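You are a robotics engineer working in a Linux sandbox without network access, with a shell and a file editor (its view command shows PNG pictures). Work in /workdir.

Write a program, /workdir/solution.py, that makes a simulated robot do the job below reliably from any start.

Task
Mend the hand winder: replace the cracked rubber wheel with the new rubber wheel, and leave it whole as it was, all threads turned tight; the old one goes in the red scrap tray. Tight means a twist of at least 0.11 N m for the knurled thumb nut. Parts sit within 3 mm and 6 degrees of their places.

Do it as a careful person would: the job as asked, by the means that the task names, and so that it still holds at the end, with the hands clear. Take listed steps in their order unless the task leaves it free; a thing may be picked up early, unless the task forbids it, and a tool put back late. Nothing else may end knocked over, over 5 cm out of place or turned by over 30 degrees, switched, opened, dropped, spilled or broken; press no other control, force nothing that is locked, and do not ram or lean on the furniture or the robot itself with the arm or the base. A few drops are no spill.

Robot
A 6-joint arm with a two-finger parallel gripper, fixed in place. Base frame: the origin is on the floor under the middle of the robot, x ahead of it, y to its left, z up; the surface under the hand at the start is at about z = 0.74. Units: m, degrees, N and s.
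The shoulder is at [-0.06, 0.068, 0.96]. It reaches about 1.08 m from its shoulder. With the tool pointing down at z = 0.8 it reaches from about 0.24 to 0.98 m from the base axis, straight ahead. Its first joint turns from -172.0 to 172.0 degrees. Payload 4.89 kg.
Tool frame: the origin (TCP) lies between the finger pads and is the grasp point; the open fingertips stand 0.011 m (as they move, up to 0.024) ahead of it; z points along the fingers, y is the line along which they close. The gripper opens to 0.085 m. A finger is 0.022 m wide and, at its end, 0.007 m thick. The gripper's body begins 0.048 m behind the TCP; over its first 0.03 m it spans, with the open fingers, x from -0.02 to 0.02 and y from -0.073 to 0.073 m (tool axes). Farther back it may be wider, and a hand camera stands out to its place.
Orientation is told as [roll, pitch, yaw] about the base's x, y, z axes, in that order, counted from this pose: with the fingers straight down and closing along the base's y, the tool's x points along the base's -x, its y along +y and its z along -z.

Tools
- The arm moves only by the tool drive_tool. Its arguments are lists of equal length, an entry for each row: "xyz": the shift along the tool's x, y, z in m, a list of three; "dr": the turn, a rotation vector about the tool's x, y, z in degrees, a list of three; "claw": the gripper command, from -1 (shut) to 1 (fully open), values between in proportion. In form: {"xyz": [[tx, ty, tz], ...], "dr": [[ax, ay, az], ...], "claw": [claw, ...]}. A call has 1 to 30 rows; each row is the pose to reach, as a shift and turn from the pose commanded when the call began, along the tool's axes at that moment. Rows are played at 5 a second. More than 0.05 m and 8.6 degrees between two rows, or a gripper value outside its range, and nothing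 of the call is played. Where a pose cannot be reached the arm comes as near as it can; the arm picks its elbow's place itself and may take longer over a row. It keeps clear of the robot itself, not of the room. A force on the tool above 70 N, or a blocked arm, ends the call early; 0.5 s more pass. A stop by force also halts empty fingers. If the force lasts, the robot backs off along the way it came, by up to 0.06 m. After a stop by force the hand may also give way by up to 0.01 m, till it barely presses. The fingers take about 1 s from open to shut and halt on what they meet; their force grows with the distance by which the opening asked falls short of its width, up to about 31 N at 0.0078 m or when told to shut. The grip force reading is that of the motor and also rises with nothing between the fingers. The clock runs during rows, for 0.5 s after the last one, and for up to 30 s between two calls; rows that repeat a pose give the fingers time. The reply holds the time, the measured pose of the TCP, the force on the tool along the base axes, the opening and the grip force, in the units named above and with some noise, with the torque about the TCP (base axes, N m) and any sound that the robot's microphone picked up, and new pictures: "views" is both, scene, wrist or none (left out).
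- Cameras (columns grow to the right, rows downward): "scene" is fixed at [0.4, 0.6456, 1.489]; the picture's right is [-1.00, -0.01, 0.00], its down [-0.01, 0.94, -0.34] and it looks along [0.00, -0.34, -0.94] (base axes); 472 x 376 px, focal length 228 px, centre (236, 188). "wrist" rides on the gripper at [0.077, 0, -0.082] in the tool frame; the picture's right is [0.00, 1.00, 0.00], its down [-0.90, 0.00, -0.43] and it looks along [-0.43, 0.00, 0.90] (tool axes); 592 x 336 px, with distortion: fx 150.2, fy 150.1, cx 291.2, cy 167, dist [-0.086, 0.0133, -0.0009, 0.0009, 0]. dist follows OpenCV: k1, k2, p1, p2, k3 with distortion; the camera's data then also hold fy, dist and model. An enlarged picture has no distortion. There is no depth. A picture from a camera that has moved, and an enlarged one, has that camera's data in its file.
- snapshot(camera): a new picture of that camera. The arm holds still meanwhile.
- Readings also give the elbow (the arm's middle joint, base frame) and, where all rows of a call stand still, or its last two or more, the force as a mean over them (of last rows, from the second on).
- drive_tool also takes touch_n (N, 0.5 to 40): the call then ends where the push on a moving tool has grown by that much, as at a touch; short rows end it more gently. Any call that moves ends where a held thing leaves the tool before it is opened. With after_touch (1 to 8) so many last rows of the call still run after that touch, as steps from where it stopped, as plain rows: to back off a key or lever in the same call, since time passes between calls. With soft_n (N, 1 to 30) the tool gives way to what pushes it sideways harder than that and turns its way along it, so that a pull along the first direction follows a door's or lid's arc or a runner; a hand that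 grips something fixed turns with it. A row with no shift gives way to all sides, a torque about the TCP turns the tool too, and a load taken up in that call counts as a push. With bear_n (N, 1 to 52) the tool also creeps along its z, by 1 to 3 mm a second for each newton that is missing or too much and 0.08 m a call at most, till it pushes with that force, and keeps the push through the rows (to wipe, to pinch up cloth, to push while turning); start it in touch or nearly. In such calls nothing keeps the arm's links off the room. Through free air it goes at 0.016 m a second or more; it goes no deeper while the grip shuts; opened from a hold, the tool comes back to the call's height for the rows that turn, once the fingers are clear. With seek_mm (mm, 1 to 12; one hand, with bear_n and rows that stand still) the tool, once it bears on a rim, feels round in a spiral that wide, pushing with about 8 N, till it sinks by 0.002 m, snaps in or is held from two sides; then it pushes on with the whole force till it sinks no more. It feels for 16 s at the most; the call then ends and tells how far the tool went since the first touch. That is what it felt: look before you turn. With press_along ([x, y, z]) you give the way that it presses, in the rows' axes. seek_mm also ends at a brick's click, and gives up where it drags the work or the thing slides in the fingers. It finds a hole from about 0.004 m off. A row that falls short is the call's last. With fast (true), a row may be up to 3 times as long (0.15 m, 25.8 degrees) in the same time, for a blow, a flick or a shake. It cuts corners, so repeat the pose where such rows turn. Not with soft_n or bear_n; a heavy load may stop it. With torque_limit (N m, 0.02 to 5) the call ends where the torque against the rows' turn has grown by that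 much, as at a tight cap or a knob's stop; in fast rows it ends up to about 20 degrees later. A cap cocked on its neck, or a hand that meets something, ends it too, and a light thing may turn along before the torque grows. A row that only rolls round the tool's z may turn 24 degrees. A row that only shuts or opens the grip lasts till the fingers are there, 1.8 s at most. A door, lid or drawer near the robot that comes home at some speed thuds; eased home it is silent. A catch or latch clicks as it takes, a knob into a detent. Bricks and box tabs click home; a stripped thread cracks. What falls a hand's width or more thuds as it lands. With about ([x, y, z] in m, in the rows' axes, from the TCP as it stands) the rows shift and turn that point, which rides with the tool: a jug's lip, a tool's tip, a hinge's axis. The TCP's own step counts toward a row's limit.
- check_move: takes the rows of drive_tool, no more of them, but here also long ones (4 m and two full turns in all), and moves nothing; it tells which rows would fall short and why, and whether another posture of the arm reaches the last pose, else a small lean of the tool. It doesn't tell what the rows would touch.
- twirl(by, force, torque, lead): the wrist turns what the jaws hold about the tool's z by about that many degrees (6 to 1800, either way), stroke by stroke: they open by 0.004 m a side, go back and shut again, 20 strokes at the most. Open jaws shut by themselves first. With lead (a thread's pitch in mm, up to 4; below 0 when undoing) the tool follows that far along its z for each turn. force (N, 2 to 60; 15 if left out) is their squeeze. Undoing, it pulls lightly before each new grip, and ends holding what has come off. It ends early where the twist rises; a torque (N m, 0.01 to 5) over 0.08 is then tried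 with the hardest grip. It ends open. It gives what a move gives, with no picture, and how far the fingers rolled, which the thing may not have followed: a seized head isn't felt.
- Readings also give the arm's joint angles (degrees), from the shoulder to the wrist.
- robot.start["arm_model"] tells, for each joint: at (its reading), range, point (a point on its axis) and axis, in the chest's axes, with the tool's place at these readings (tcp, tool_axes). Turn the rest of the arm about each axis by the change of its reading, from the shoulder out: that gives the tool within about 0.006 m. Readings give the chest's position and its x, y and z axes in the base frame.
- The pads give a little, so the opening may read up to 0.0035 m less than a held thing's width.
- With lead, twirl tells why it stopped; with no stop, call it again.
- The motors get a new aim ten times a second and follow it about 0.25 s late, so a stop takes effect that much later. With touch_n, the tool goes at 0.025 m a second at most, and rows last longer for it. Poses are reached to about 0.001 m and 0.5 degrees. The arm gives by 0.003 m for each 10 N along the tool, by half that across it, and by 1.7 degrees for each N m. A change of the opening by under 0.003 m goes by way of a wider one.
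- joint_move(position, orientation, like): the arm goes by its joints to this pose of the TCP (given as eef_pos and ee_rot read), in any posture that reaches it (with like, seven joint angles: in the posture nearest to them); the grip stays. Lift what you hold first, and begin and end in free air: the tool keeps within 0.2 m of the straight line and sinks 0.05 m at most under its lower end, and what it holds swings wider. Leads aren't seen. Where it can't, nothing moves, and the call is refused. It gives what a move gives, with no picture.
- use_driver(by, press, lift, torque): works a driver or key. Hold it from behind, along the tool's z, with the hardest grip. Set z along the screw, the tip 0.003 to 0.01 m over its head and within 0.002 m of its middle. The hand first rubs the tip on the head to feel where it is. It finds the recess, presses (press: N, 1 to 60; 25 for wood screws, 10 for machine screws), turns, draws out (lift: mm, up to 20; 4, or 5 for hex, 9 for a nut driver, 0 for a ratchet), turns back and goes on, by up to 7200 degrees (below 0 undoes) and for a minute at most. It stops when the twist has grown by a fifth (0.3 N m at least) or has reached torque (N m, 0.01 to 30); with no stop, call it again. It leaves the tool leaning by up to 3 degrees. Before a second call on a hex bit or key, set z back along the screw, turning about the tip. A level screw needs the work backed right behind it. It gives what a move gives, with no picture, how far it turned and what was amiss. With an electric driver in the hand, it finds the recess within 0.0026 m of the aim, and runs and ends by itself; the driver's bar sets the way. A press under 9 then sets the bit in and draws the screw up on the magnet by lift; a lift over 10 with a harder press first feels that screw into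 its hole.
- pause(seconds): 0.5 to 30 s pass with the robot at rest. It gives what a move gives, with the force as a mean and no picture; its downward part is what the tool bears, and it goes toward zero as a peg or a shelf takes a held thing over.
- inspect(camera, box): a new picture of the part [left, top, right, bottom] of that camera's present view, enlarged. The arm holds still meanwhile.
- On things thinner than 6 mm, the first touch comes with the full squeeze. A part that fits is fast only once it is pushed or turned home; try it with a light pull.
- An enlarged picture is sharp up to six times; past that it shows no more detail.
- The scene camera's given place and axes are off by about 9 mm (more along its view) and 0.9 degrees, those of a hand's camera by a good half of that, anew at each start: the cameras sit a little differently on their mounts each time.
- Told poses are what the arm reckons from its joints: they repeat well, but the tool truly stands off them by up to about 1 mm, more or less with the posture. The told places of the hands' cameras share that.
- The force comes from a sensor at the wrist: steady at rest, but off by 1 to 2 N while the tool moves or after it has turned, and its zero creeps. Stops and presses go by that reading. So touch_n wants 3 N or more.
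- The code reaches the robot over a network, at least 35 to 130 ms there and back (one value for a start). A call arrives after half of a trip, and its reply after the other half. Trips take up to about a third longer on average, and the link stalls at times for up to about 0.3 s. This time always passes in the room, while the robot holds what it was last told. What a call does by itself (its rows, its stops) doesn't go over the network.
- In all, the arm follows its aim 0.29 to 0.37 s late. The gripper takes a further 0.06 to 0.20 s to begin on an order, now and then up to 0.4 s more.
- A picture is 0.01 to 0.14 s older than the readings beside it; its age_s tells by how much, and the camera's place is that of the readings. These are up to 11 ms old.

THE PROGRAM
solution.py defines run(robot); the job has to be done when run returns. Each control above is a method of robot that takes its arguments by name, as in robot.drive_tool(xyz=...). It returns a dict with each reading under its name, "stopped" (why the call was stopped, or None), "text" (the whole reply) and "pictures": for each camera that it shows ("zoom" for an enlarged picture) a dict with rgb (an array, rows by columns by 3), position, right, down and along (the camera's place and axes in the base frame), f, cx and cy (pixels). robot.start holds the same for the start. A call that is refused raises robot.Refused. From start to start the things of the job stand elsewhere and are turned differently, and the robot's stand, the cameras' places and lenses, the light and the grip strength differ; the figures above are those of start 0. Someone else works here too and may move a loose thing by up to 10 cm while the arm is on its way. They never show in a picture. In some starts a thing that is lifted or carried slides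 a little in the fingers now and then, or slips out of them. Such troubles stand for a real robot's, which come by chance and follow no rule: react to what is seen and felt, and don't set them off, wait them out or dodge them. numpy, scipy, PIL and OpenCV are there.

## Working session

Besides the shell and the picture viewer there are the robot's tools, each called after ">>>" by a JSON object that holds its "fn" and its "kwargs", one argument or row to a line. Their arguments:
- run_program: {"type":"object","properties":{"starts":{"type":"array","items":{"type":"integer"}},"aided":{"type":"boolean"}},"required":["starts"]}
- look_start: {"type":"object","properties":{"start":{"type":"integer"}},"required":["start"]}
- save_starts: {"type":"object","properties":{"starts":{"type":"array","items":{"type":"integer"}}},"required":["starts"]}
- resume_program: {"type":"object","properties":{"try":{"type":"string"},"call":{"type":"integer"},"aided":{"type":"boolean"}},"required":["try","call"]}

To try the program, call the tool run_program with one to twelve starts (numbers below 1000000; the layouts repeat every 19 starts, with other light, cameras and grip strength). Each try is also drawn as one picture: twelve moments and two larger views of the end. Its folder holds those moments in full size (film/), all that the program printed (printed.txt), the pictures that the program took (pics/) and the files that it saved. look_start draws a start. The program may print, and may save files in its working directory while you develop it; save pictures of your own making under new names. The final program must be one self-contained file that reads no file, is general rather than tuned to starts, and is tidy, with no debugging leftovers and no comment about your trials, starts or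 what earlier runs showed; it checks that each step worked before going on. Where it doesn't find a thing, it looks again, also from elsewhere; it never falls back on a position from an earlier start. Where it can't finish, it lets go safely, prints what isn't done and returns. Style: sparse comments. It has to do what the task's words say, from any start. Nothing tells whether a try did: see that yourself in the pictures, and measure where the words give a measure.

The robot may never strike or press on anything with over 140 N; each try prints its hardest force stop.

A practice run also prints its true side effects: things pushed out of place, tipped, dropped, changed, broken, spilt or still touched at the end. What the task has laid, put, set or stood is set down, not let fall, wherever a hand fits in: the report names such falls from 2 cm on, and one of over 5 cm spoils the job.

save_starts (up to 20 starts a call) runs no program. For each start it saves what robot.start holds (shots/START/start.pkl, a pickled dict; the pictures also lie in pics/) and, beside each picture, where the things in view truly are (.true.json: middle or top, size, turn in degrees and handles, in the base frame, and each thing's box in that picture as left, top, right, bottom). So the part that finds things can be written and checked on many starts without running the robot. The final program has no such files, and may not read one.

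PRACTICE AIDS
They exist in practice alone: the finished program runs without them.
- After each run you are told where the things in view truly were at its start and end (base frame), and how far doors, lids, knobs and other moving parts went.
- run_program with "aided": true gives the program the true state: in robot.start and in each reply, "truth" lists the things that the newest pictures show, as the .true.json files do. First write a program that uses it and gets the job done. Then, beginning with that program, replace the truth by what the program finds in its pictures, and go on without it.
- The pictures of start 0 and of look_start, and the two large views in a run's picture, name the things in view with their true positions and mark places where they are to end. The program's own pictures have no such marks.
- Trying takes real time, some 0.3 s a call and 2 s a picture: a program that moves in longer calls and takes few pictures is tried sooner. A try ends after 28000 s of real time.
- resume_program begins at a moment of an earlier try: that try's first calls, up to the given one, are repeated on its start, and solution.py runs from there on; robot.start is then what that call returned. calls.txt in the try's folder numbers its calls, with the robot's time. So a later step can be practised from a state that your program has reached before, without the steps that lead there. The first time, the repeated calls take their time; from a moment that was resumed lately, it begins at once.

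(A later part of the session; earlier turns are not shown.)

>>> {"fn": "run_program", "kwargs": {
  "starts": [0,1,2,3,5,6,8,10,12,15,17,18],
  "aided": true
}}

```text
start 0: the program ran to its end; ended at 21 s after 24 calls; force stops 0; side effects: none; picture: runs/009_start0/film.png
truly, at the start (base frame, m): new rubber wheel middle [0.386, 0.558, 0.746], turned -47.0 degrees; knurled thumb nut middle [0.534, 0.617, 0.788], turned 0.0 degrees; red scrap tray top [0.503, 0.5, 0.744], turned -82.0 degrees; green pattern dial middle [0.213, 0.535, 0.896], turned to -60.0 degrees (shut -60.0, open 60.0); cream lifter lever middle [0.088, 0.576, 0.893], turned to 0.0 degrees (shut 0.0, open 55.0); blue spares tray middle [0.369, 0.482, 0.748], turned 0.0 degrees
truly, at the end (base frame, m): new rubber wheel middle [0.386, 0.558, 0.746], turned -47.0 degrees; brass bobbin middle [0.534, 0.617, 0.775], turned 0.0 degrees; knurled thumb nut middle [0.534, 0.617, 0.788], turned 0.0 degrees; cracked rubber wheel middle [0.534, 0.617, 0.763], turned 0.0 degrees; red scrap tray top [0.503, 0.5, 0.744], turned -82.0 degrees; winder reel middle [0.6, 0.631, 0.779], turned -180.0 degrees; winder crank middle [0.466, 0.617, 0.764], turned to 0.0 degrees (shut 0.0, open 360.0); red scrap tray middle [0.503, 0.5, 0.752], turned 98.0 degrees; winder leaflet middle [0.526, 0.797, 0.873], turned -8.0 degrees; blue spares tray middle [0.369, 0.482, 0.748], turned 0.0 degrees; green pattern dial middle [0.213, 0.535, 0.896], turned to -60.0 degrees (shut -60.0, open 60.0)
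truly, parts that move: green pattern dial turns from -60 (shut) to 60 (open) degrees: -60 at the start, -60 to -60 on the way, -60 at the end; cream lifter lever turns from 0 (shut) to 55 (open) degrees: 0 at the start, 0 to 0 on the way, 0 at the end; winder crank turns from 0 (shut) to 360 (open) degrees: 0 at the start, 0 to 0 on the way, 0 at the end
go [0.1681 0.4598 1.08  ] -> [0.168, 0.4595, 1.0801] [0.0, 0.0, 0.0] F [0.0, -0.2, -0.5] [0.04, 0.01, -0.02] w 0.0407 0.2 None t 1.0
go [0.234 0.457 1.08 ] -> [0.2336, 0.4569, 1.0803] [0.0, 0.0, 89.9] F [-3.8, -2.3, -3.8] [0.25, -0.54, -0.03] w 0.0407 0.1 None t 4.3
go [0.394 0.637 1.08 ] -> [0.394, 0.6371, 1.0796] [0.0, 0.0, 89.9] F [-3.8, -2.5, -3.6] [0.29, -0.57, -0.02] w 0.0407 0.1 None t 6.5
go [0.574 0.457 1.08 ] -> [0.5744, 0.4569, 1.0801] [0.0, -0.1, 89.9] F [-3.6, -2.3, -3.9] [0.27, -0.51, -0.03] w 0.0407 0.1 None t 8.7
go [0.534 0.617 0.93 ] -> [0.5336, 0.6172, 0.9304] [0.0, 0.0, 89.9] F [-3.4, -2.2, -3.4] [0.26, -0.49, -0.03] w 0.0407 0.1 None t 10.8
cal0 [('new rub', [0.386, 0.558, 0.746], 0, -47.0), ('knurled', [0.534, 0.617, 0.788], 0, 0.0), ('cracked', [0.534, 0.617, 0.763], 0, 0.0)]
go [0.534 0.617 0.85 ] -> [0.5339, 0.6171, 0.85] [0.0, -0.2, 179.9] F [-5.5, -2.9, -4.4] [0.33, -0.78, -0.03] w 0.0407 0.0 None t 14.2
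cal1 [('new rub', [0.386, 0.558, 0.746], 0, -47.0), ('brass b', [0.534, 0.617, 0.775], 0, 0.0), ('knurled', [0.534, 0.617, 0.788], 0, 0.0), ('cracked', [0.534, 0.617, 0.763], 0, 0.0)]
go [0.534 0.617 0.85 ] -> [0.5339, 0.617, 0.8501] [-0.2, -0.1, 90.1] F [-3.7, -1.7, -3.4] [0.19, -0.52, -0.01] w 0.0407 0.0 None t 17.6
cal2 [('new rub', [0.386, 0.558, 0.746], 0, -47.0), ('brass b', [0.534, 0.617, 0.775], 0, 0.0), ('knurled', [0.534, 0.617, 0.788], 0, 0.0), ('cracked', [0.534, 0.617, 0.763], 0, 0.0)]
go [0.534 0.617 0.85 ] -> [0.5341, 0.6169, 0.85] [-0.2, -0.2, 0.0] F [-0.1, 0.3, -0.4] [-0.05, -0.02, 0.0] w 0.0407 0.1 None t 21.1
cal3 [('new rub', [0.386, 0.558, 0.746], 0, -47.0), ('brass b', [0.534, 0.617, 0.775], 0, 0.0), ('knurled', [0.534, 0.617, 0.788], 0, 0.0), ('cracked', [0.534, 0.617, 0.763], 0, 0.0)]

start 1: the program ran to its end; ended at 22 s after 24 calls; force stops 0; side effects: none; picture: runs/009_start1/film.png
truly, at the start (base frame, m): new rubber wheel middle [0.538, -0.257, 0.746], turned 124.0 degrees; knurled thumb nut middle [0.717, -0.334, 0.788], turned -90.0 degrees; red scrap tray top [0.602, -0.361, 0.744], turned -26.0 degrees; red scrap tray middle [0.602, -0.361, 0.752], turned 154.0 degrees; blue spares tray middle [0.582, -0.168, 0.748], turned -90.0 degrees; green pattern dial middle [0.635, -0.012, 0.896], turned to -60.0 degrees (shut -60.0, open 60.0)
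truly, at the end (base frame, m): new rubber wheel middle [0.538, -0.257, 0.746], turned 124.0 degrees; brass bobbin middle [0.717, -0.334, 0.775], turned -90.0 degrees; knurled thumb nut middle [0.717, -0.334, 0.788], turned -90.0 degrees; cracked rubber wheel middle [0.717, -0.334, 0.763], turned -90.0 degrees; red scrap tray top [0.602, -0.361, 0.744], turned -26.0 degrees; winder reel middle [0.731, -0.399, 0.779], turned 90.0 degrees; winder crank middle [0.717, -0.266, 0.764], turned to 0.0 degrees (shut 0.0, open 360.0); red scrap tray middle [0.602, -0.361, 0.752], turned 154.0 degrees; winder leaflet middle [0.912, -0.291, 0.873], turned -86.0 degrees; blue spares tray middle [0.582, -0.168, 0.748], turned -90.0 degrees; green pattern dial middle [0.635, -0.012, 0.896], turned to -60.0 degrees (shut -60.0, open 60.0)
truly, parts that move: green pattern dial turns from -60 (shut) to 60 (open) degrees: -60 at the start, -60 to -60 on the way, -60 at the end; cream lifter lever turns from 0 (shut) to 55 (open) degrees: 0 at the start, 0 to 0 on the way, 0 at the end; winder crank turns from 0 (shut) to 360 (open) degrees: 0 at the start, 0 to 0 on the way, 0 at the end
go [ 0.341 -0.326  1.08 ] -> [0.3408, -0.3262, 1.0806] [0.0, 0.1, 0.0] F [0.2, 0.0, -0.5] [-0.02, 0.03, -0.02] w 0.0408 0.0 None t 1.9
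go [ 0.557 -0.034  1.08 ] -> [0.5567, -0.033, 1.0808] [0.0, 0.1, 0.0] F [-0.3, -0.1, 0.1] [0.01, -0.06, 0.0] w 0.0408 0.0 None t 4.6
go [ 0.737 -0.194  1.08 ] -> [0.7363, -0.1942, 1.0801] [0.0, 0.1, 0.0] F [0.0, 0.2, -0.3] [-0.05, -0.01, -0.01] w 0.0408 0.0 None t 6.9
go [ 0.557 -0.374  1.08 ] -> [0.5567, -0.3744, 1.0806] [0.1, 0.0, 0.0] F [0.4, 0.2, 0.0] [-0.04, 0.06, -0.02] w 0.0408 0.0 None t 9.2
go [ 0.717 -0.334  0.93 ] -> [0.7176, -0.3339, 0.9304] [0.0, 0.1, 0.0] F [-0.6, -0.5, -0.2] [0.05, -0.09, 0.0] w 0.0408 0.1 None t 11.4
cal0 [('new rub', [0.538, -0.257, 0.746], 0, 124.0), ('brass b', [0.717, -0.334, 0.775], 0, -90.0), ('knurled', [0.717, -0.334, 0.788], 0, -90.0), ('cracked', [0.717, -0.334, 0.763], 0, -90.0)]
go [ 0.717 -0.334  0.85 ] -> [0.7171, -0.3341, 0.8509] [0.0, 0.3, 90.1] F [2.2, 1.2, -0.2] [-0.21, 0.35, 0.09] w 0.0408 0.2 None t 14.9
cal1 [('new rub', [0.538, -0.257, 0.746], 0, 124.0), ('brass b', [0.717, -0.334, 0.775], 0, -90.0), ('knurled', [0.717, -0.334, 0.788], 0, -90.0), ('cracked', [0.717, -0.334, 0.763], 0, -90.0)]
go [ 0.717 -0.334  0.85 ] -> [0.7172, -0.3339, 0.8508] [-0.1, 0.0, 0.1] F [-0.1, 0.0, 0.2] [-0.02, -0.02, -0.01] w 0.0408 0.0 None t 18.4
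cal2 [('new rub', [0.538, -0.257, 0.746], 0, 124.0), ('brass b', [0.717, -0.334, 0.775], 0, -90.0), ('knurled', [0.717, -0.334, 0.788], 0, -90.0), ('cracked', [0.717, -0.334, 0.763], 0, -90.0)]
go [ 0.717 -0.334  0.85 ] -> [0.7168, -0.3342, 0.8508] [0.1, 0.2, -90.2] F [-2.0, -1.2, 0.5] [0.17, -0.35, -0.09] w 0.0408 0.1 None t 21.9
cal3 [('new rub', [0.538, -0.257, 0.746], 0, 124.0), ('brass b', [0.717, -0.334, 0.775], 0, -90.0), ('knurled', [0.717, -0.334, 0.788], 0, -90.0), ('cracked', [0.717, -0.334, 0.763], 0, -90.0)]

start 2: the program ran to its end; ended at 22 s after 24 calls; force stops 0; side effects: none; picture: runs/009_start2/film.png
truly, at the start (base frame, m): new rubber wheel middle [0.487, 0.534, 0.746], turned -27.0 degrees; knurled thumb nut middle [0.534, 0.617, 0.788], turned 0.0 degrees; red scrap tray top [0.664, 0.482, 0.744], turned 180.0 degrees; green pattern dial middle [0.213, 0.535, 0.896], turned to -60.0 degrees (shut -60.0, open 60.0); cream lifter lever middle [0.088, 0.576, 0.893], turned to 0.0 degrees (shut 0.0, open 55.0); blue spares tray middle [0.369, 0.482, 0.748], turned 0.0 degrees; spare machine foot holder middle [0.018, 0.603, 0.854], slid to 0.0 (shut 0.0, open 0.009); winder crank middle [0.466, 0.617, 0.764], turned to 0.0 degrees (shut 0.0, open 360.0)
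truly, at the end (base frame, m): new rubber wheel middle [0.487, 0.534, 0.746], turned -27.0 degrees; brass bobbin middle [0.534, 0.617, 0.775], turned 0.0 degrees; knurled thumb nut middle [0.534, 0.617, 0.788], turned 0.0 degrees; cracked rubber wheel middle [0.534, 0.617, 0.763], turned 0.0 degrees; red scrap tray top [0.664, 0.482, 0.744], turned 180.0 degrees; winder reel middle [0.6, 0.631, 0.779], turned 180.0 degrees; winder crank middle [0.466, 0.617, 0.764], turned to 0.0 degrees (shut 0.0, open 360.0); winder leaflet middle [0.515, 0.805, 0.873], turned -3.0 degrees; red scrap tray middle [0.664, 0.482, 0.752], turned 0.0 degrees; blue spares tray middle [0.369, 0.482, 0.748], turned 0.0 degrees; green pattern dial middle [0.213, 0.535, 0.896], turned to -60.0 degrees (shut -60.0, open 60.0)
truly, parts that move: green pattern dial turns from -60 (shut) to 60 (open) degrees: -60 at the start, -60 to -60 on the way, -60 at the end; cream lifter lever turns from 0 (shut) to 55 (open) degrees: 0 at the start, 0 to 0 on the way, 0 at the end; spare machine foot holder slides from 0 (shut) to 9 (open) mm: 0 at the start, 0 to 0 on the way, 0 at the end; winder crank turns from 0 (shut) to 360 (open) degrees: 0 at the start, 0 to 0 on the way, 0 at the end
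go [0.2398 0.3983 1.08  ] -> [0.2397, 0.3985, 1.0801] [0.0, 0.0, 0.1] F [0.7, 0.4, -0.6] [-0.06, 0.11, -0.01] w 0.0407 0.1 None t 1.6
go [0.234 0.457 1.08 ] -> [0.234, 0.4574, 1.08] [0.0, -0.1, 90.2] F [-1.3, 0.5, -3.8] [-0.09, -0.29, 0.12] w 0.0407 0.1 None t 4.9
go [0.394 0.637 1.08 ] -> [0.3934, 0.637, 1.0796] [0.1, 0.0, 90.1] F [-1.1, 1.4, -3.6] [-0.25, -0.24, 0.11] w 0.0407 0.1 None t 7.2
go [0.574 0.457 1.08 ] -> [0.5738, 0.4573, 1.0802] [0.1, -0.1, 90.1] F [-1.4, 1.4, -3.4] [-0.21, -0.27, 0.11] w 0.0407 0.1 None t 9.5
go [0.534 0.617 0.93 ] -> [0.5335, 0.6178, 0.9298] [0.0, 0.0, 90.1] F [-1.0, 0.8, -3.2] [-0.13, -0.24, 0.12] w 0.0407 0.1 None t 11.7
cal0 [('new rub', [0.487, 0.534, 0.746], 0, -27.0), ('knurled', [0.534, 0.617, 0.788], 0, 0.0), ('cracked', [0.534, 0.617, 0.763], 0, 0.0)]
go [0.534 0.617 0.85 ] -> [0.5337, 0.6175, 0.8498] [0.1, 0.1, 179.9] F [-2.0, 2.1, -4.3] [-0.32, -0.41, 0.17] w 0.0407 0.1 None t 15.2
cal1 [('new rub', [0.487, 0.534, 0.746], 0, -27.0), ('brass b', [0.534, 0.617, 0.775], 0, 0.0), ('knurled', [0.534, 0.617, 0.788], 0, 0.0), ('cracked', [0.534, 0.617, 0.763], 0, 0.0)]
go [0.534 0.617 0.85 ] -> [0.5338, 0.6175, 0.8507] [0.0, 0.0, 90.0] F [-0.9, 0.9, -4.0] [-0.16, -0.21, 0.11] w 0.0407 0.2 None t 18.7
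cal2 [('new rub', [0.487, 0.534, 0.746], 0, -27.0), ('brass b', [0.534, 0.617, 0.775], 0, 0.0), ('knurled', [0.534, 0.617, 0.788], 0, 0.0), ('cracked', [0.534, 0.617, 0.763], 0, 0.0)]
go [0.534 0.617 0.85 ] -> [0.5339, 0.6172, 0.8503] [-0.1, 0.0, 0.0] F [0.6, 0.0, -0.4] [-0.01, 0.08, 0.0] w 0.0407 0.0 None t 22.2
cal3 [('new rub', [0.487, 0.534, 0.746], 0, -27.0), ('brass b', [0.534, 0.617, 0.775], 0, 0.0), ('knurled', [0.534, 0.617, 0.788], 0, 0.0), ('cracked', [0.534, 0.617, 0.763], 0, 0.0)]

start 3: the program crashed; ended at 7 s after 8 calls; force stops 0; side effects: none; picture: runs/009_start3/film.png
truly, at the start (base frame, m): new rubber wheel middle [0.38, 0.353, 0.746], turned -57.0 degrees; brass bobbin middle [0.584, 0.667, 0.775], turned 0.0 degrees; knurled thumb nut middle [0.584, 0.667, 0.788], turned 0.0 degrees; cracked rubber wheel middle [0.584, 0.667, 0.763], turned 0.0 degrees; red scrap tray top [0.714, 0.532, 0.744], turned 180.0 degrees; green pattern dial middle [0.263, 0.585, 0.896], turned to -60.0 degrees (shut -60.0, open 60.0); blue spares tray middle [0.419, 0.532, 0.748], turned 0.0 degrees; winder crank middle [0.516, 0.667, 0.764], turned to 0.0 degrees (shut 0.0, open 360.0); red scrap tray middle [0.714, 0.532, 0.752], turned 0.0 degrees; winder reel middle [0.65, 0.681, 0.779], turned 180.0 degrees
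truly, at the end (base frame, m): new rubber wheel middle [0.38, 0.353, 0.746], turned -57.0 degrees; knurled thumb nut middle [0.584, 0.667, 0.788], turned 0.0 degrees; red scrap tray top [0.714, 0.532, 0.744], turned 180.0 degrees; green pattern dial middle [0.263, 0.585, 0.896], turned to -60.0 degrees (shut -60.0, open 60.0); winder crank middle [0.516, 0.667, 0.764], turned to 0.0 degrees (shut 0.0, open 360.0); winder leaflet middle [0.61, 0.855, 0.873], turned 6.0 degrees; winder reel middle [0.65, 0.681, 0.779], turned 180.0 degrees; blue spares tray middle [0.419, 0.532, 0.748], turned 0.0 degrees
truly, parts that move: green pattern dial turns from -60 (shut) to 60 (open) degrees: -60 at the start, -60 to -60 on the way, -60 at the end; winder crank turns from 0 (shut) to 360 (open) degrees: 0 at the start, 0 to 0 on the way, 0 at the end; red trip lever slides from 0 (shut) to 36 (open) mm: 0 at the start, 0 to 0 on the way, 0 at the end; cream lifter lever turns from 0 (shut) to 55 (open) degrees: 0 at the start, 0 to 0 on the way, 0 at the end
go [0.4335 0.4354 1.08  ] -> [0.4331, 0.4355, 1.0802] [0.0, 0.0, 0.0] F [0.3, -0.6, -0.7] [0.08, 0.04, -0.02] w 0.0407 0.0 None t 1.3
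go [0.284 0.507 1.08 ] -> [0.2839, 0.507, 1.0799] [-0.1, 0.2, 89.9] F [2.9, -0.7, -0.4] [0.13, 0.34, -0.02] w 0.0407 0.1 None t 4.7
go [0.444 0.687 1.08 ] -> [0.4436, 0.6871, 1.0798] [-0.1, 0.2, 89.9] F [2.5, -0.5, -0.5] [0.08, 0.28, -0.01] w 0.0407 0.0 None t 7.2
Traceback (most recent call last):
  File "solution.py", line 76, in run
    if i < 2: zoom(a, f'sv{i}z', c, W, 28)
              ~~~~^^^^^^^^^^^^^^^^^^^^^^^^
  File "solution.py", line 44, in zoom
    return a.snap(name, cam, [u - h, v - h, u + h, v + h])
           ~~~~~~^^^^^^^^^^^^^^^^^^^^^^^^^^^^^^^^^^^^^^^^^
  File "solution.py", line 30, in snap
    o = s.take(s.r.snapshot(camera=cam) if box is None else s.r.inspect(camera=cam, box=[int(b) for b in box]))
                                                            ~~~~~~~~~~~^^^^^^^^^^^^^^^^^^^^^^^^^^^^^^^^^^^^^^^
Refused: -64 is not a number from 0 to 336

start 5: the program ran to its end; ended at 23 s after 23 calls; force stops 0; side effects: none; picture: runs/009_start5/film.png
truly, at the start (base frame, m): new rubber wheel middle [0.293, 0.522, 0.75], turned 115.0 degrees; knurled thumb nut middle [0.484, 0.617, 0.788], turned 0.0 degrees; cracked rubber wheel middle [0.484, 0.617, 0.763], turned 0.0 degrees; red scrap tray top [0.465, 0.48, 0.744], turned -126.0 degrees; green pattern dial middle [0.163, 0.535, 0.896], turned to -60.0 degrees (shut -60.0, open 60.0); red trip lever middle [-0.056, 0.633, 0.872], slid to 0.0 (shut 0.0, open 0.036); blue spares tray middle [0.268, 0.509, 0.748], turned 8.0 degrees
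truly, at the end (base frame, m): new rubber wheel middle [0.293, 0.522, 0.75], turned 115.0 degrees; brass bobbin middle [0.484, 0.617, 0.775], turned 0.0 degrees; knurled thumb nut middle [0.484, 0.617, 0.788], turned 0.0 degrees; cracked rubber wheel middle [0.484, 0.617, 0.763], turned 0.0 degrees; red scrap tray top [0.465, 0.48, 0.744], turned -126.0 degrees; winder reel middle [0.55, 0.631, 0.779], turned 180.0 degrees; winder crank middle [0.416, 0.617, 0.764], turned to 0.0 degrees (shut 0.0, open 360.0); winder leaflet middle [0.442, 0.788, 0.873], turned -8.0 degrees; red scrap tray middle [0.465, 0.48, 0.752], turned 54.0 degrees; blue spares tray middle [0.268, 0.509, 0.748], turned 8.0 degrees; green pattern dial middle [0.163, 0.535, 0.896], turned to -60.0 degrees (shut -60.0, open 60.0)
truly, parts that move: green pattern dial turns from -60 (shut) to 60 (open) degrees: -60 at the start, -60 to -60 on the way, -60 at the end; red trip lever slides from 0 (shut) to 36 (open) mm: 0 at the start, 0 to 0 on the way, 0 at the end; winder crank turns from 0 (shut) to 360 (open) degrees: 0 at the start, 0 to 0 on the way, 0 at the end; cream lifter lever turns from 0 (shut) to 55 (open) degrees: 0 at the start, 0 to 0 on the way, 0 at the end
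go [0.0435 0.5549 1.0802] -> [0.0432, 0.5549, 1.0802] [0.0, 0.0, -0.1] F [0.0, -0.2, 0.0] [0.02, -0.01, 0.01] w 0.0407 0.1 None t 1.9
go [0.184 0.457 1.08 ] -> [0.1834, 0.4563, 1.0798] [0.2, -0.1, 89.9] F [1.3, -2.5, 0.1] [0.3, 0.26, -0.02] w 0.0407 0.1 None t 5.2
go [0.344 0.637 1.08 ] -> [0.3437, 0.6366, 1.0798] [0.2, 0.0, 89.8] F [1.3, -2.1, 0.5] [0.23, 0.24, -0.01] w 0.0407 0.1 None t 7.5
go [0.524 0.457 1.08 ] -> [0.5237, 0.4568, 1.0797] [0.2, -0.1, 89.8] F [1.8, -3.2, 0.6] [0.4, 0.32, -0.01] w 0.0407 0.0 None t 9.9
go [0.484 0.617 0.93 ] -> [0.483, 0.6175, 0.9299] [0.2, 0.0, 89.8] F [2.2, -3.0, 0.8] [0.36, 0.38, 0.0] w 0.0407 0.2 None t 12.0
cal0 [('new rub', [0.293, 0.522, 0.75], 0, 115.0), ('brass b', [0.484, 0.617, 0.775], 0, 0.0), ('knurled', [0.484, 0.617, 0.788], 0, 0.0), ('cracked', [0.484, 0.617, 0.763], 0, 0.0)]
go [0.484 0.617 0.85 ] -> [0.4835, 0.6174, 0.8496] [-0.1, -0.1, -179.9] F [2.0, -4.3, 0.8] [0.51, 0.36, -0.02] w 0.0407 0.0 None t 15.6
cal1 [('new rub', [0.293, 0.522, 0.75], 0, 115.0), ('brass b', [0.484, 0.617, 0.775], 0, 0.0), ('knurled', [0.484, 0.617, 0.788], 0, 0.0), ('cracked', [0.484, 0.617, 0.763], 0, 0.0)]
go [0.484 0.617 0.85 ] -> [0.4833, 0.6175, 0.8496] [-0.2, -0.1, 90.2] F [1.4, -2.5, 1.2] [0.29, 0.3, 0.0] w 0.0407 0.1 None t 19.1
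cal2 [('new rub', [0.293, 0.522, 0.75], 0, 115.0), ('brass b', [0.484, 0.617, 0.775], 0, 0.0), ('knurled', [0.484, 0.617, 0.788], 0, 0.0), ('cracked', [0.484, 0.617, 0.763], 0, 0.0)]
go [0.484 0.617 0.85 ] -> [0.4834, 0.6176, 0.8495] [0.0, 0.1, 0.0] F [0.6, -0.3, 0.1] [0.04, 0.1, -0.01] w 0.0407 0.0 None t 22.7
cal3 [('new rub', [0.293, 0.522, 0.75], 0, 115.0), ('brass b', [0.484, 0.617, 0.775], 0, 0.0), ('knurled', [0.484, 0.617, 0.788], 0, 0.0), ('cracked', [0.484, 0.617, 0.763], 0, 0.0)]

start 6: the program ran to its end; ended at 22 s after 24 calls; force stops 0; side effects: none; picture: runs/009_start6/film.png
truly, at the start (base frame, m): new rubber wheel middle [0.28, 0.614, 0.748], turned -86.0 degrees; brass bobbin middle [0.434, 0.617, 0.775], turned 0.0 degrees; knurled thumb nut middle [0.434, 0.617, 0.788], turned 0.0 degrees; cracked rubber wheel middle [0.434, 0.617, 0.763], turned 0.0 degrees; red scrap tray top [0.445, 0.491, 0.744], turned -122.0 degrees; red scrap tray middle [0.445, 0.491, 0.752], turned 58.0 degrees; blue spares tray middle [0.269, 0.482, 0.748], turned 0.0 degrees; winder reel middle [0.5, 0.631, 0.779], turned 180.0 degrees; winder crank middle [0.366, 0.617, 0.764], turned to 0.0 degrees (shut 0.0, open 360.0)
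truly, at the end (base frame, m): new rubber wheel middle [0.28, 0.614, 0.748], turned -86.0 degrees; brass bobbin middle [0.434, 0.617, 0.775], turned 0.0 degrees; knurled thumb nut middle [0.434, 0.617, 0.788], turned 0.0 degrees; cracked rubber wheel middle [0.434, 0.617, 0.763], turned 0.0 degrees; red scrap tray top [0.445, 0.491, 0.744], turned -122.0 degrees; winder reel middle [0.5, 0.631, 0.779], turned 180.0 degrees; winder crank middle [0.366, 0.617, 0.764], turned to 0.0 degrees (shut 0.0, open 360.0); red scrap tray middle [0.445, 0.491, 0.752], turned 58.0 degrees; winder leaflet middle [0.383, 0.793, 0.873], turned -4.0 degrees; blue spares tray middle [0.269, 0.482, 0.748], turned 0.0 degrees
truly, parts that move: winder crank turns from 0 (shut) to 360 (open) degrees: 0 at the start, 0 to 0 on the way, 0 at the end; green pattern dial turns from -60 (shut) to 60 (open) degrees: -60 at the start, -60 to -60 on the way, -60 at the end; cream lifter lever turns from 0 (shut) to 55 (open) degrees: 0 at the start, 0 to 0 on the way, 0 at the end
go [0.4455 0.3439 1.0812] -> [0.4454, 0.3441, 1.0812] [0.0, 0.0, 0.0] F [0.0, -0.1, 0.1] [0.01, 0.0, -0.01] w 0.04 0.1 None t 1.5
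go [0.134 0.457 1.08 ] -> [0.1338, 0.4579, 1.0803] [0.1, 0.0, 90.1] F [0.3, -1.2, -1.1] [0.08, 0.0, 0.06] w 0.04 0.1 None t 4.8
go [0.294 0.637 1.08 ] -> [0.2941, 0.6374, 1.0796] [0.2, 0.0, 90.0] F [0.4, -1.4, -1.0] [0.1, 0.01, 0.04] w 0.04 0.0 None t 7.1
go [0.474 0.457 1.08 ] -> [0.4744, 0.457, 1.0803] [0.2, -0.1, 90.0] F [-0.1, -0.9, -0.7] [0.04, -0.07, 0.06] w 0.04 0.0 None t 9.3
go [0.434 0.617 0.93 ] -> [0.4337, 0.617, 0.9301] [0.2, 0.0, 90.0] F [0.4, -1.3, -0.5] [0.11, 0.0, 0.06] w 0.04 0.0 None t 11.4
cal0 [('new rub', [0.28, 0.614, 0.748], 8, -86.0), ('knurled', [0.434, 0.617, 0.788], 0, 0.0), ('cracked', [0.434, 0.617, 0.763], 0, 0.0)]
go [0.434 0.617 0.85 ] -> [0.4339, 0.6171, 0.8498] [0.0, -0.1, 180.0] F [0.3, -1.8, -0.6] [0.13, -0.02, 0.08] w 0.04 0.1 None t 14.8
cal1 [('new rub', [0.28, 0.614, 0.748], 8, -86.0), ('brass b', [0.434, 0.617, 0.775], 0, 0.0), ('knurled', [0.434, 0.617, 0.788], 0, 0.0), ('cracked', [0.434, 0.617, 0.763], 0, 0.0)]
go [0.434 0.617 0.85 ] -> [0.4339, 0.617, 0.8499] [-0.1, -0.1, 90.1] F [0.2, -1.2, -0.4] [0.08, -0.01, 0.06] w 0.04 0.0 None t 18.2
cal2 [('new rub', [0.28, 0.614, 0.748], 8, -86.0), ('brass b', [0.434, 0.617, 0.775], 0, 0.0), ('knurled', [0.434, 0.617, 0.788], 0, 0.0), ('cracked', [0.434, 0.617, 0.763], 0, 0.0)]
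go [0.434 0.617 0.85 ] -> [0.434, 0.6169, 0.8498] [-0.2, -0.1, 0.2] F [0.3, -0.1, -0.1] [0.03, 0.05, 0.0] w 0.04 0.0 None t 21.7
cal3 [('new rub', [0.28, 0.614, 0.748], 8, -86.0), ('brass b', [0.434, 0.617, 0.775], 0, 0.0), ('knurled', [0.434, 0.617, 0.788], 0, 0.0), ('cracked', [0.434, 0.617, 0.763], 0, 0.0)]

start 8: the program ran to its end; ended at 21 s after 24 calls; force stops 1, the hardest at 70 N; side effects: none; picture: runs/009_start8/film.png
truly, at the start (base frame, m): new rubber wheel middle [0.103, 0.678, 0.746], turned 140.0 degrees; brass bobbin middle [0.284, 0.667, 0.775], turned 0.0 degrees; knurled thumb nut middle [0.284, 0.667, 0.788], turned 0.0 degrees; cracked rubber wheel middle [0.284, 0.667, 0.763], turned 0.0 degrees; red scrap tray top [0.414, 0.532, 0.744], turned 180.0 degrees
truly, at the end (base frame, m): new rubber wheel middle [0.103, 0.678, 0.746], turned 140.0 degrees; brass bobbin middle [0.284, 0.667, 0.775], turned 0.0 degrees; knurled thumb nut middle [0.284, 0.667, 0.788], turned 0.0 degrees; cracked rubber wheel middle [0.284, 0.667, 0.763], turned 0.0 degrees; red scrap tray top [0.414, 0.532, 0.744], turned 180.0 degrees; winder reel middle [0.35, 0.681, 0.779], turned 180.0 degrees; winder crank middle [0.216, 0.667, 0.764], turned to 0.0 degrees (shut 0.0, open 360.0); winder leaflet middle [0.231, 0.872, 0.873], turned 0.0 degrees; red scrap tray middle [0.414, 0.532, 0.752], turned 0.0 degrees; blue spares tray middle [0.119, 0.532, 0.748], turned 0.0 degrees
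truly, parts that move: green pattern dial turns from -60 (shut) to 60 (open) degrees: -60 at the start, -60 to -60 on the way, -60 at the end; winder crank turns from 0 (shut) to 360 (open) degrees: 0 at the start, 0 to 0 on the way, 0 at the end
go [0.4413 0.1725 1.08  ] -> [0.4413, 0.1732, 1.0809] [0.1, 0.0, 0.0] F [0.6, 0.1, 0.0] [-0.02, 0.09, 0.0] w 0.0407 0.1 None t 1.0
go [-0.016  0.507  1.08 ] -> [0.2562, 0.3077, 1.0804] [0.0, 0.2, 36.2] F [-0.3, 1.8, -0.8] [-0.26, -0.03, 0.06] w 0.0407 0.0 None t 2.9
go [0.144 0.687 1.08 ] -> [0.4968, 0.2855, 1.0799] [0.0, 0.1, 36.2] F [-0.9, 2.5, -1.1] [-0.38, -0.12, 0.06] w 0.0407 0.2 None t 5.1
go [0.324 0.507 1.08 ] -> [0.4575, 0.0335, 1.0798] [0.0, 0.0, 36.2] F [-1.5, 2.9, -0.1] [-0.41, -0.21, 0.06] w 0.0407 0.0 None t 7.4
go [0.284 0.667 0.93 ] -> [0.4969, 0.0804, 1.0247] [0.0, 0.3, 36.3] F [-1.1, 1.9, -0.4] [-0.29, -0.15, 0.08] w 0.0407 0.0 stopped in row 4: the force on the tool passed its limit at 70 N (the readings are from after the stop); the commanded pose is now the measured one t 9.0
cal0 [('new rub', [0.103, 0.678, 0.746], 0, 140.0), ('brass b', [0.284, 0.667, 0.775], 0, 0.0), ('knurled', [0.284, 0.667, 0.788], 0, 0.0), ('cracked', [0.284, 0.667, 0.763], 0, 0.0)]
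go [0.284 0.667 0.85 ] -> [0.2837, 0.6668, 0.8481] [0.3, -0.2, 179.9] F [-4.7, 6.4, -1.9] [-0.96, -0.65, 0.19] w 0.0407 0.1 None t 13.7
cal1 [('new rub', [0.103, 0.678, 0.746], 0, 140.0), ('brass b', [0.284, 0.667, 0.775], 0, 0.0), ('knurled', [0.284, 0.667, 0.788], 0, 0.0), ('cracked', [0.284, 0.667, 0.763], 0, 0.0)]
go [0.284 0.667 0.85 ] -> [0.284, 0.6672, 0.8493] [0.4, 0.0, 89.7] F [-3.1, 4.3, -1.8] [-0.64, -0.42, 0.11] w 0.0407 0.2 None t 17.2
cal2 [('new rub', [0.103, 0.678, 0.746], 0, 140.0), ('brass b', [0.284, 0.667, 0.775], 0, 0.0), ('knurled', [0.284, 0.667, 0.788], 0, 0.0), ('cracked', [0.284, 0.667, 0.763], 0, 0.0)]
go [0.284 0.667 0.85 ] -> [0.2839, 0.6671, 0.8491] [-0.2, 0.3, 0.0] F [1.1, 0.2, 0.1] [-0.03, 0.16, -0.01] w 0.0407 0.0 None t 20.6
cal3 [('new rub', [0.103, 0.678, 0.746], 0, 140.0), ('brass b', [0.284, 0.667, 0.775], 0, 0.0), ('knurled', [0.284, 0.667, 0.788], 0, 0.0), ('cracked', [0.284, 0.667, 0.763], 0, 0.0)]

start 10: the program ran to its end; ended at 23 s after 24 calls; force stops 0; side effects: none; picture: runs/009_start10/film.png
truly, at the start (base frame, m): new rubber wheel middle [0.3, 0.563, 0.746], turned -149.0 degrees; knurled thumb nut middle [0.434, 0.617, 0.788], turned 0.0 degrees; cracked rubber wheel middle [0.434, 0.617, 0.763], turned 0.0 degrees; red scrap tray top [0.564, 0.482, 0.744], turned 180.0 degrees; winder reel middle [0.5, 0.631, 0.779], turned 180.0 degrees; winder crank middle [0.366, 0.617, 0.764], turned to 0.0 degrees (shut 0.0, open 360.0); red scrap tray middle [0.564, 0.482, 0.752], turned 0.0 degrees; blue spares tray middle [0.269, 0.482, 0.748], turned 0.0 degrees; green pattern dial middle [0.113, 0.535, 0.896], turned to -60.0 degrees (shut -60.0, open 60.0); winder leaflet middle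 [0.444, 0.805, 0.873], turned -6.0 degrees
truly, at the end (base frame, m): new rubber wheel middle [0.3, 0.563, 0.746], turned -149.0 degrees; brass bobbin middle [0.434, 0.617, 0.775], turned 0.0 degrees; knurled thumb nut middle [0.434, 0.617, 0.788], turned 0.0 degrees; cracked rubber wheel middle [0.434, 0.617, 0.763], turned 0.0 degrees; red scrap tray top [0.564, 0.482, 0.744], turned 180.0 degrees; winder reel middle [0.5, 0.631, 0.779], turned 180.0 degrees; winder crank middle [0.366, 0.617, 0.764], turned to 0.0 degrees (shut 0.0, open 360.0); winder leaflet middle [0.444, 0.805, 0.873], turned -6.0 degrees; red scrap tray middle [0.564, 0.482, 0.752], turned 0.0 degrees; blue spares tray middle [0.269, 0.482, 0.748], turned 0.0 degrees; green pattern dial middle [0.113, 0.535, 0.896], turned to -60.0 degrees (shut -60.0, open 60.0)
truly, parts that move: winder crank turns from 0 (shut) to 360 (open) degrees: 0 at the start, 0 to 0 on the way, 0 at the end; green pattern dial turns from -60 (shut) to 60 (open) degrees: -60 at the start, -60 to -60 on the way, -60 at the end; cream lifter lever turns from 0 (shut) to 55 (open) degrees: 0 at the start, 0 to 0 on the way, 0 at the end
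go [0.4199 0.4792 1.08  ] -> [0.4193, 0.4791, 1.0798] [0.0, 0.0, 0.0] F [-0.2, 0.9, 0.0] [-0.13, -0.03, 0.02] w 0.0407 0.0 None t 1.2
go [0.134 0.457 1.08 ] -> [0.1337, 0.4565, 1.0794] [0.0, -0.2, 89.8] F [-0.4, -1.2, -0.1] [0.09, 0.01, -0.01] w 0.0407 0.0 None t 4.6
go [0.294 0.637 1.08 ] -> [0.2936, 0.6368, 1.0798] [0.0, -0.1, 90.2] F [-0.4, -0.8, -0.3] [0.02, -0.04, 0.02] w 0.0407 0.1 None t 6.9
go [0.474 0.457 1.08 ] -> [0.4739, 0.4568, 1.0799] [0.0, -0.2, 90.2] F [-1.2, -1.3, 0.5] [0.09, -0.14, -0.01] w 0.0407 0.0 None t 9.4
go [0.434 0.617 0.93 ] -> [0.4338, 0.6172, 0.9301] [0.0, -0.1, 90.2] F [-0.7, -0.9, -0.2] [0.06, -0.07, 0.02] w 0.0407 0.1 None t 11.8
cal0 [('new rub', [0.3, 0.563, 0.746], 0, -149.0), ('knurled', [0.434, 0.617, 0.788], 0, 0.0), ('cracked', [0.434, 0.617, 0.763], 0, 0.0)]
go [0.434 0.617 0.85 ] -> [0.4338, 0.617, 0.8494] [0.1, -0.2, 179.8] F [-0.1, -1.3, 0.6] [0.05, 0.05, 0.02] w 0.0407 0.1 None t 15.4
cal1 [('new rub', [0.3, 0.563, 0.746], 0, -149.0), ('brass b', [0.434, 0.617, 0.775], 0, 0.0), ('knurled', [0.434, 0.617, 0.788], 0, 0.0), ('cracked', [0.434, 0.617, 0.763], 0, 0.0)]
go [0.434 0.617 0.85 ] -> [0.4338, 0.6168, 0.8496] [0.0, -0.2, 89.9] F [-0.7, -0.7, 0.2] [0.0, -0.04, 0.01] w 0.0407 0.1 None t 18.9
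cal2 [('new rub', [0.3, 0.563, 0.746], 0, -149.0), ('brass b', [0.434, 0.617, 0.775], 0, 0.0), ('knurled', [0.434, 0.617, 0.788], 0, 0.0), ('cracked', [0.434, 0.617, 0.763], 0, 0.0)]
go [0.434 0.617 0.85 ] -> [0.434, 0.6167, 0.8495] [0.1, 0.2, 0.1] F [-0.1, 0.1, 0.9] [-0.02, -0.01, 0.0] w 0.0407 0.1 None t 22.4
cal3 [('new rub', [0.3, 0.563, 0.746], 0, -149.0), ('brass b', [0.434, 0.617, 0.775], 0, 0.0), ('knurled', [0.434, 0.617, 0.788], 0, 0.0), ('cracked', [0.434, 0.617, 0.763], 0, 0.0)]

start 12: the program ran to its end; ended at 22 s after 24 calls; force stops 0; side effects: none; picture: runs/009_start12/film.png
truly, at the start (base frame, m): new rubber wheel middle [0.629, 0.114, 0.746], turned 91.0 degrees; knurled thumb nut middle [0.767, -0.184, 0.788], turned -90.0 degrees; red scrap tray top [0.654, -0.198, 0.744], turned -170.0 degrees
truly, at the end (base frame, m): new rubber wheel middle [0.629, 0.114, 0.746], turned 91.0 degrees; brass bobbin middle [0.767, -0.184, 0.775], turned -90.0 degrees; knurled thumb nut middle [0.767, -0.184, 0.788], turned -90.0 degrees; cracked rubber wheel middle [0.767, -0.184, 0.763], turned -90.0 degrees; red scrap tray top [0.654, -0.198, 0.744], turned -170.0 degrees; winder reel middle [0.781, -0.249, 0.779], turned 90.0 degrees; winder crank middle [0.767, -0.116, 0.764], turned to 0.0 degrees (shut 0.0, open 360.0); red scrap tray middle [0.654, -0.198, 0.752], turned 10.0 degrees; winder leaflet middle [0.946, -0.163, 0.873], turned -87.0 degrees; blue spares tray middle [0.632, -0.018, 0.748], turned -90.0 degrees; green pattern dial middle [0.685, 0.138, 0.896], turned to -60.0 degrees (shut -60.0, open 60.0)
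truly, parts that move: green pattern dial turns from -60 (shut) to 60 (open) degrees: -60 at the start, -60 to -60 on the way, -60 at the end; cream lifter lever turns from 0 (shut) to 55 (open) degrees: 0 at the start, 0 to 0 on the way, 0 at the end; spare machine foot holder slides from 0 (shut) to 9 (open) mm: 0 at the start, 0 to 0 on the way, 0 at the end; winder crank turns from 0 (shut) to 360 (open) degrees: 0 at the start, 0 to 0 on the way, 0 at the end
go [ 0.3045 -0.366   1.08  ] -> [0.3044, -0.3662, 1.08] [0.0, 0.0, 0.0] F [-0.1, 0.2, -0.6] [-0.02, -0.01, 0.0] w 0.0408 0.1 None t 0.9
go [0.607 0.116 1.08 ] -> [0.6063, 0.1163, 1.0803] [0.0, 0.1, 0.0] F [-0.4, -0.9, -0.3] [0.12, -0.07, 0.02] w 0.0408 0.0 None t 4.4
go [ 0.787 -0.044  1.08 ] -> [0.7869, -0.0447, 1.0802] [0.1, 0.1, 0.0] F [0.6, 0.2, 0.2] [-0.02, 0.1, 0.01] w 0.0408 0.1 None t 6.7
go [ 0.607 -0.224  1.08 ] -> [0.6066, -0.2242, 1.0797] [0.1, 0.0, 0.0] F [-0.3, 0.0, 0.0] [0.02, -0.02, 0.0] w 0.0408 0.1 None t 8.9
go [ 0.767 -0.184  0.93 ] -> [0.7666, -0.1838, 0.9299] [0.0, 0.1, 0.0] F [-0.2, -0.3, 0.2] [0.03, -0.03, 0.02] w 0.0408 0.0 None t 11.0
cal0 [('new rub', [0.629, 0.114, 0.746], 0, 91.0), ('brass b', [0.767, -0.184, 0.775], 0, -90.0), ('knurled', [0.767, -0.184, 0.788], 0, -90.0), ('cracked', [0.767, -0.184, 0.763], 0, -90.0)]
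go [ 0.767 -0.184  0.85 ] -> [0.7671, -0.1845, 0.8495] [0.2, 0.0, 90.0] F [2.8, 0.7, 0.5] [-0.1, 0.43, 0.01] w 0.0408 0.0 None t 14.5
cal1 [('new rub', [0.629, 0.114, 0.746], 0, 91.0), ('brass b', [0.767, -0.184, 0.775], 0, -90.0), ('knurled', [0.767, -0.184, 0.788], 0, -90.0), ('cracked', [0.767, -0.184, 0.763], 0, -90.0)]
go [ 0.767 -0.184  0.85 ] -> [0.767, -0.1843, 0.8496] [0.0, 0.0, -0.1] F [0.1, 0.0, 0.0] [0.0, 0.01, 0.02] w 0.0408 0.0 None t 17.9
cal2 [('new rub', [0.629, 0.114, 0.746], 0, 91.0), ('brass b', [0.767, -0.184, 0.775], 0, -90.0), ('knurled', [0.767, -0.184, 0.788], 0, -90.0), ('cracked', [0.767, -0.184, 0.763], 0, -90.0)]
go [ 0.767 -0.184  0.85 ] -> [0.767, -0.1842, 0.8497] [-0.1, -0.1, -90.1] F [-2.5, -0.4, 0.5] [0.07, -0.37, 0.04] w 0.0408 0.0 None t 21.4
cal3 [('new rub', [0.629, 0.114, 0.746], 0, 91.0), ('brass b', [0.767, -0.184, 0.775], 0, -90.0), ('knurled', [0.767, -0.184, 0.788], 0, -90.0), ('cracked', [0.767, -0.184, 0.763], 0, -90.0)]

start 15: the program ran to its end; ended at 22 s after 24 calls; force stops 0; side effects: none; picture: runs/009_start15/film.png
truly, at the start (base frame, m): new rubber wheel middle [0.533, 0.639, 0.746], turned 126.0 degrees; knurled thumb nut middle [0.534, 0.717, 0.788], turned 0.0 degrees; red scrap tray top [0.664, 0.582, 0.744], turned 180.0 degrees; green pattern dial middle [0.213, 0.635, 0.896], turned to -60.0 degrees (shut -60.0, open 60.0); blue spares tray middle [0.369, 0.582, 0.748], turned 0.0 degrees
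truly, at the end (base frame, m): new rubber wheel middle [0.533, 0.639, 0.746], turned 126.0 degrees; brass bobbin middle [0.534, 0.717, 0.775], turned 0.0 degrees; knurled thumb nut middle [0.534, 0.717, 0.788], turned 0.0 degrees; cracked rubber wheel middle [0.534, 0.717, 0.763], turned 0.0 degrees; red scrap tray top [0.664, 0.582, 0.744], turned 180.0 degrees; winder reel middle [0.6, 0.731, 0.779], turned 180.0 degrees; winder crank middle [0.466, 0.717, 0.764], turned to 0.0 degrees (shut 0.0, open 360.0); winder leaflet middle [0.488, 0.885, 0.873], turned -2.0 degrees; red scrap tray middle [0.664, 0.582, 0.752], turned 0.0 degrees; blue spares tray middle [0.369, 0.582, 0.748], turned 0.0 degrees; green pattern dial middle [0.213, 0.635, 0.896], turned to -60.0 degrees (shut -60.0, open 60.0)
truly, parts that move: green pattern dial turns from -60 (shut) to 60 (open) degrees: -60 at the start, -60 to -60 on the way, -60 at the end; cream lifter lever turns from 0 (shut) to 55 (open) degrees: 0 at the start, 0 to 0 on the way, 0 at the end; spare machine foot holder slides from 0 (shut) to 9 (open) mm: 0 at the start, 0 to 0 on the way, 0 at the end; winder crank turns from 0 (shut) to 360 (open) degrees: 0 at the start, 0 to 0 on the way, 0 at the end
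go [0.2927 0.338  1.1102] -> [0.2925, 0.3382, 1.1101] [0.0, 0.0, 0.1] F [-0.3, 0.1, 0.0] [0.0, -0.05, 0.01] w 0.0408 0.1 None t 1.6
go [0.234 0.557 1.08 ] -> [0.2337, 0.5576, 1.0795] [-0.1, 0.0, 89.8] F [1.8, 3.1, -3.0] [-0.3, 0.15, -0.06] w 0.0408 0.1 None t 4.8
go [0.394 0.737 1.08 ] -> [0.3944, 0.7372, 1.0802] [0.0, 0.0, 89.7] F [1.3, 3.9, -3.2] [-0.42, 0.1, -0.07] w 0.0408 0.0 None t 7.1
go [0.574 0.557 1.08 ] -> [0.5743, 0.5566, 1.08] [-0.1, -0.1, 89.7] F [1.4, 3.6, -2.9] [-0.39, 0.11, -0.06] w 0.0408 0.0 None t 9.4
go [0.534 0.717 0.93 ] -> [0.5338, 0.7171, 0.9298] [-0.1, 0.0, 89.7] F [1.7, 2.9, -3.2] [-0.27, 0.13, -0.07] w 0.0408 0.0 None t 11.6
cal0 [('new rub', [0.533, 0.639, 0.746], 0, 126.0), ('brass b', [0.534, 0.717, 0.775], 0, 0.0), ('knurled', [0.534, 0.717, 0.788], 0, 0.0), ('cracked', [0.534, 0.717, 0.763], 0, 0.0)]
go [0.534 0.717 0.85 ] -> [0.5338, 0.7172, 0.8502] [-0.1, -0.2, 179.9] F [2.2, 5.2, -4.6] [-0.53, 0.18, -0.06] w 0.0408 0.0 None t 15.1
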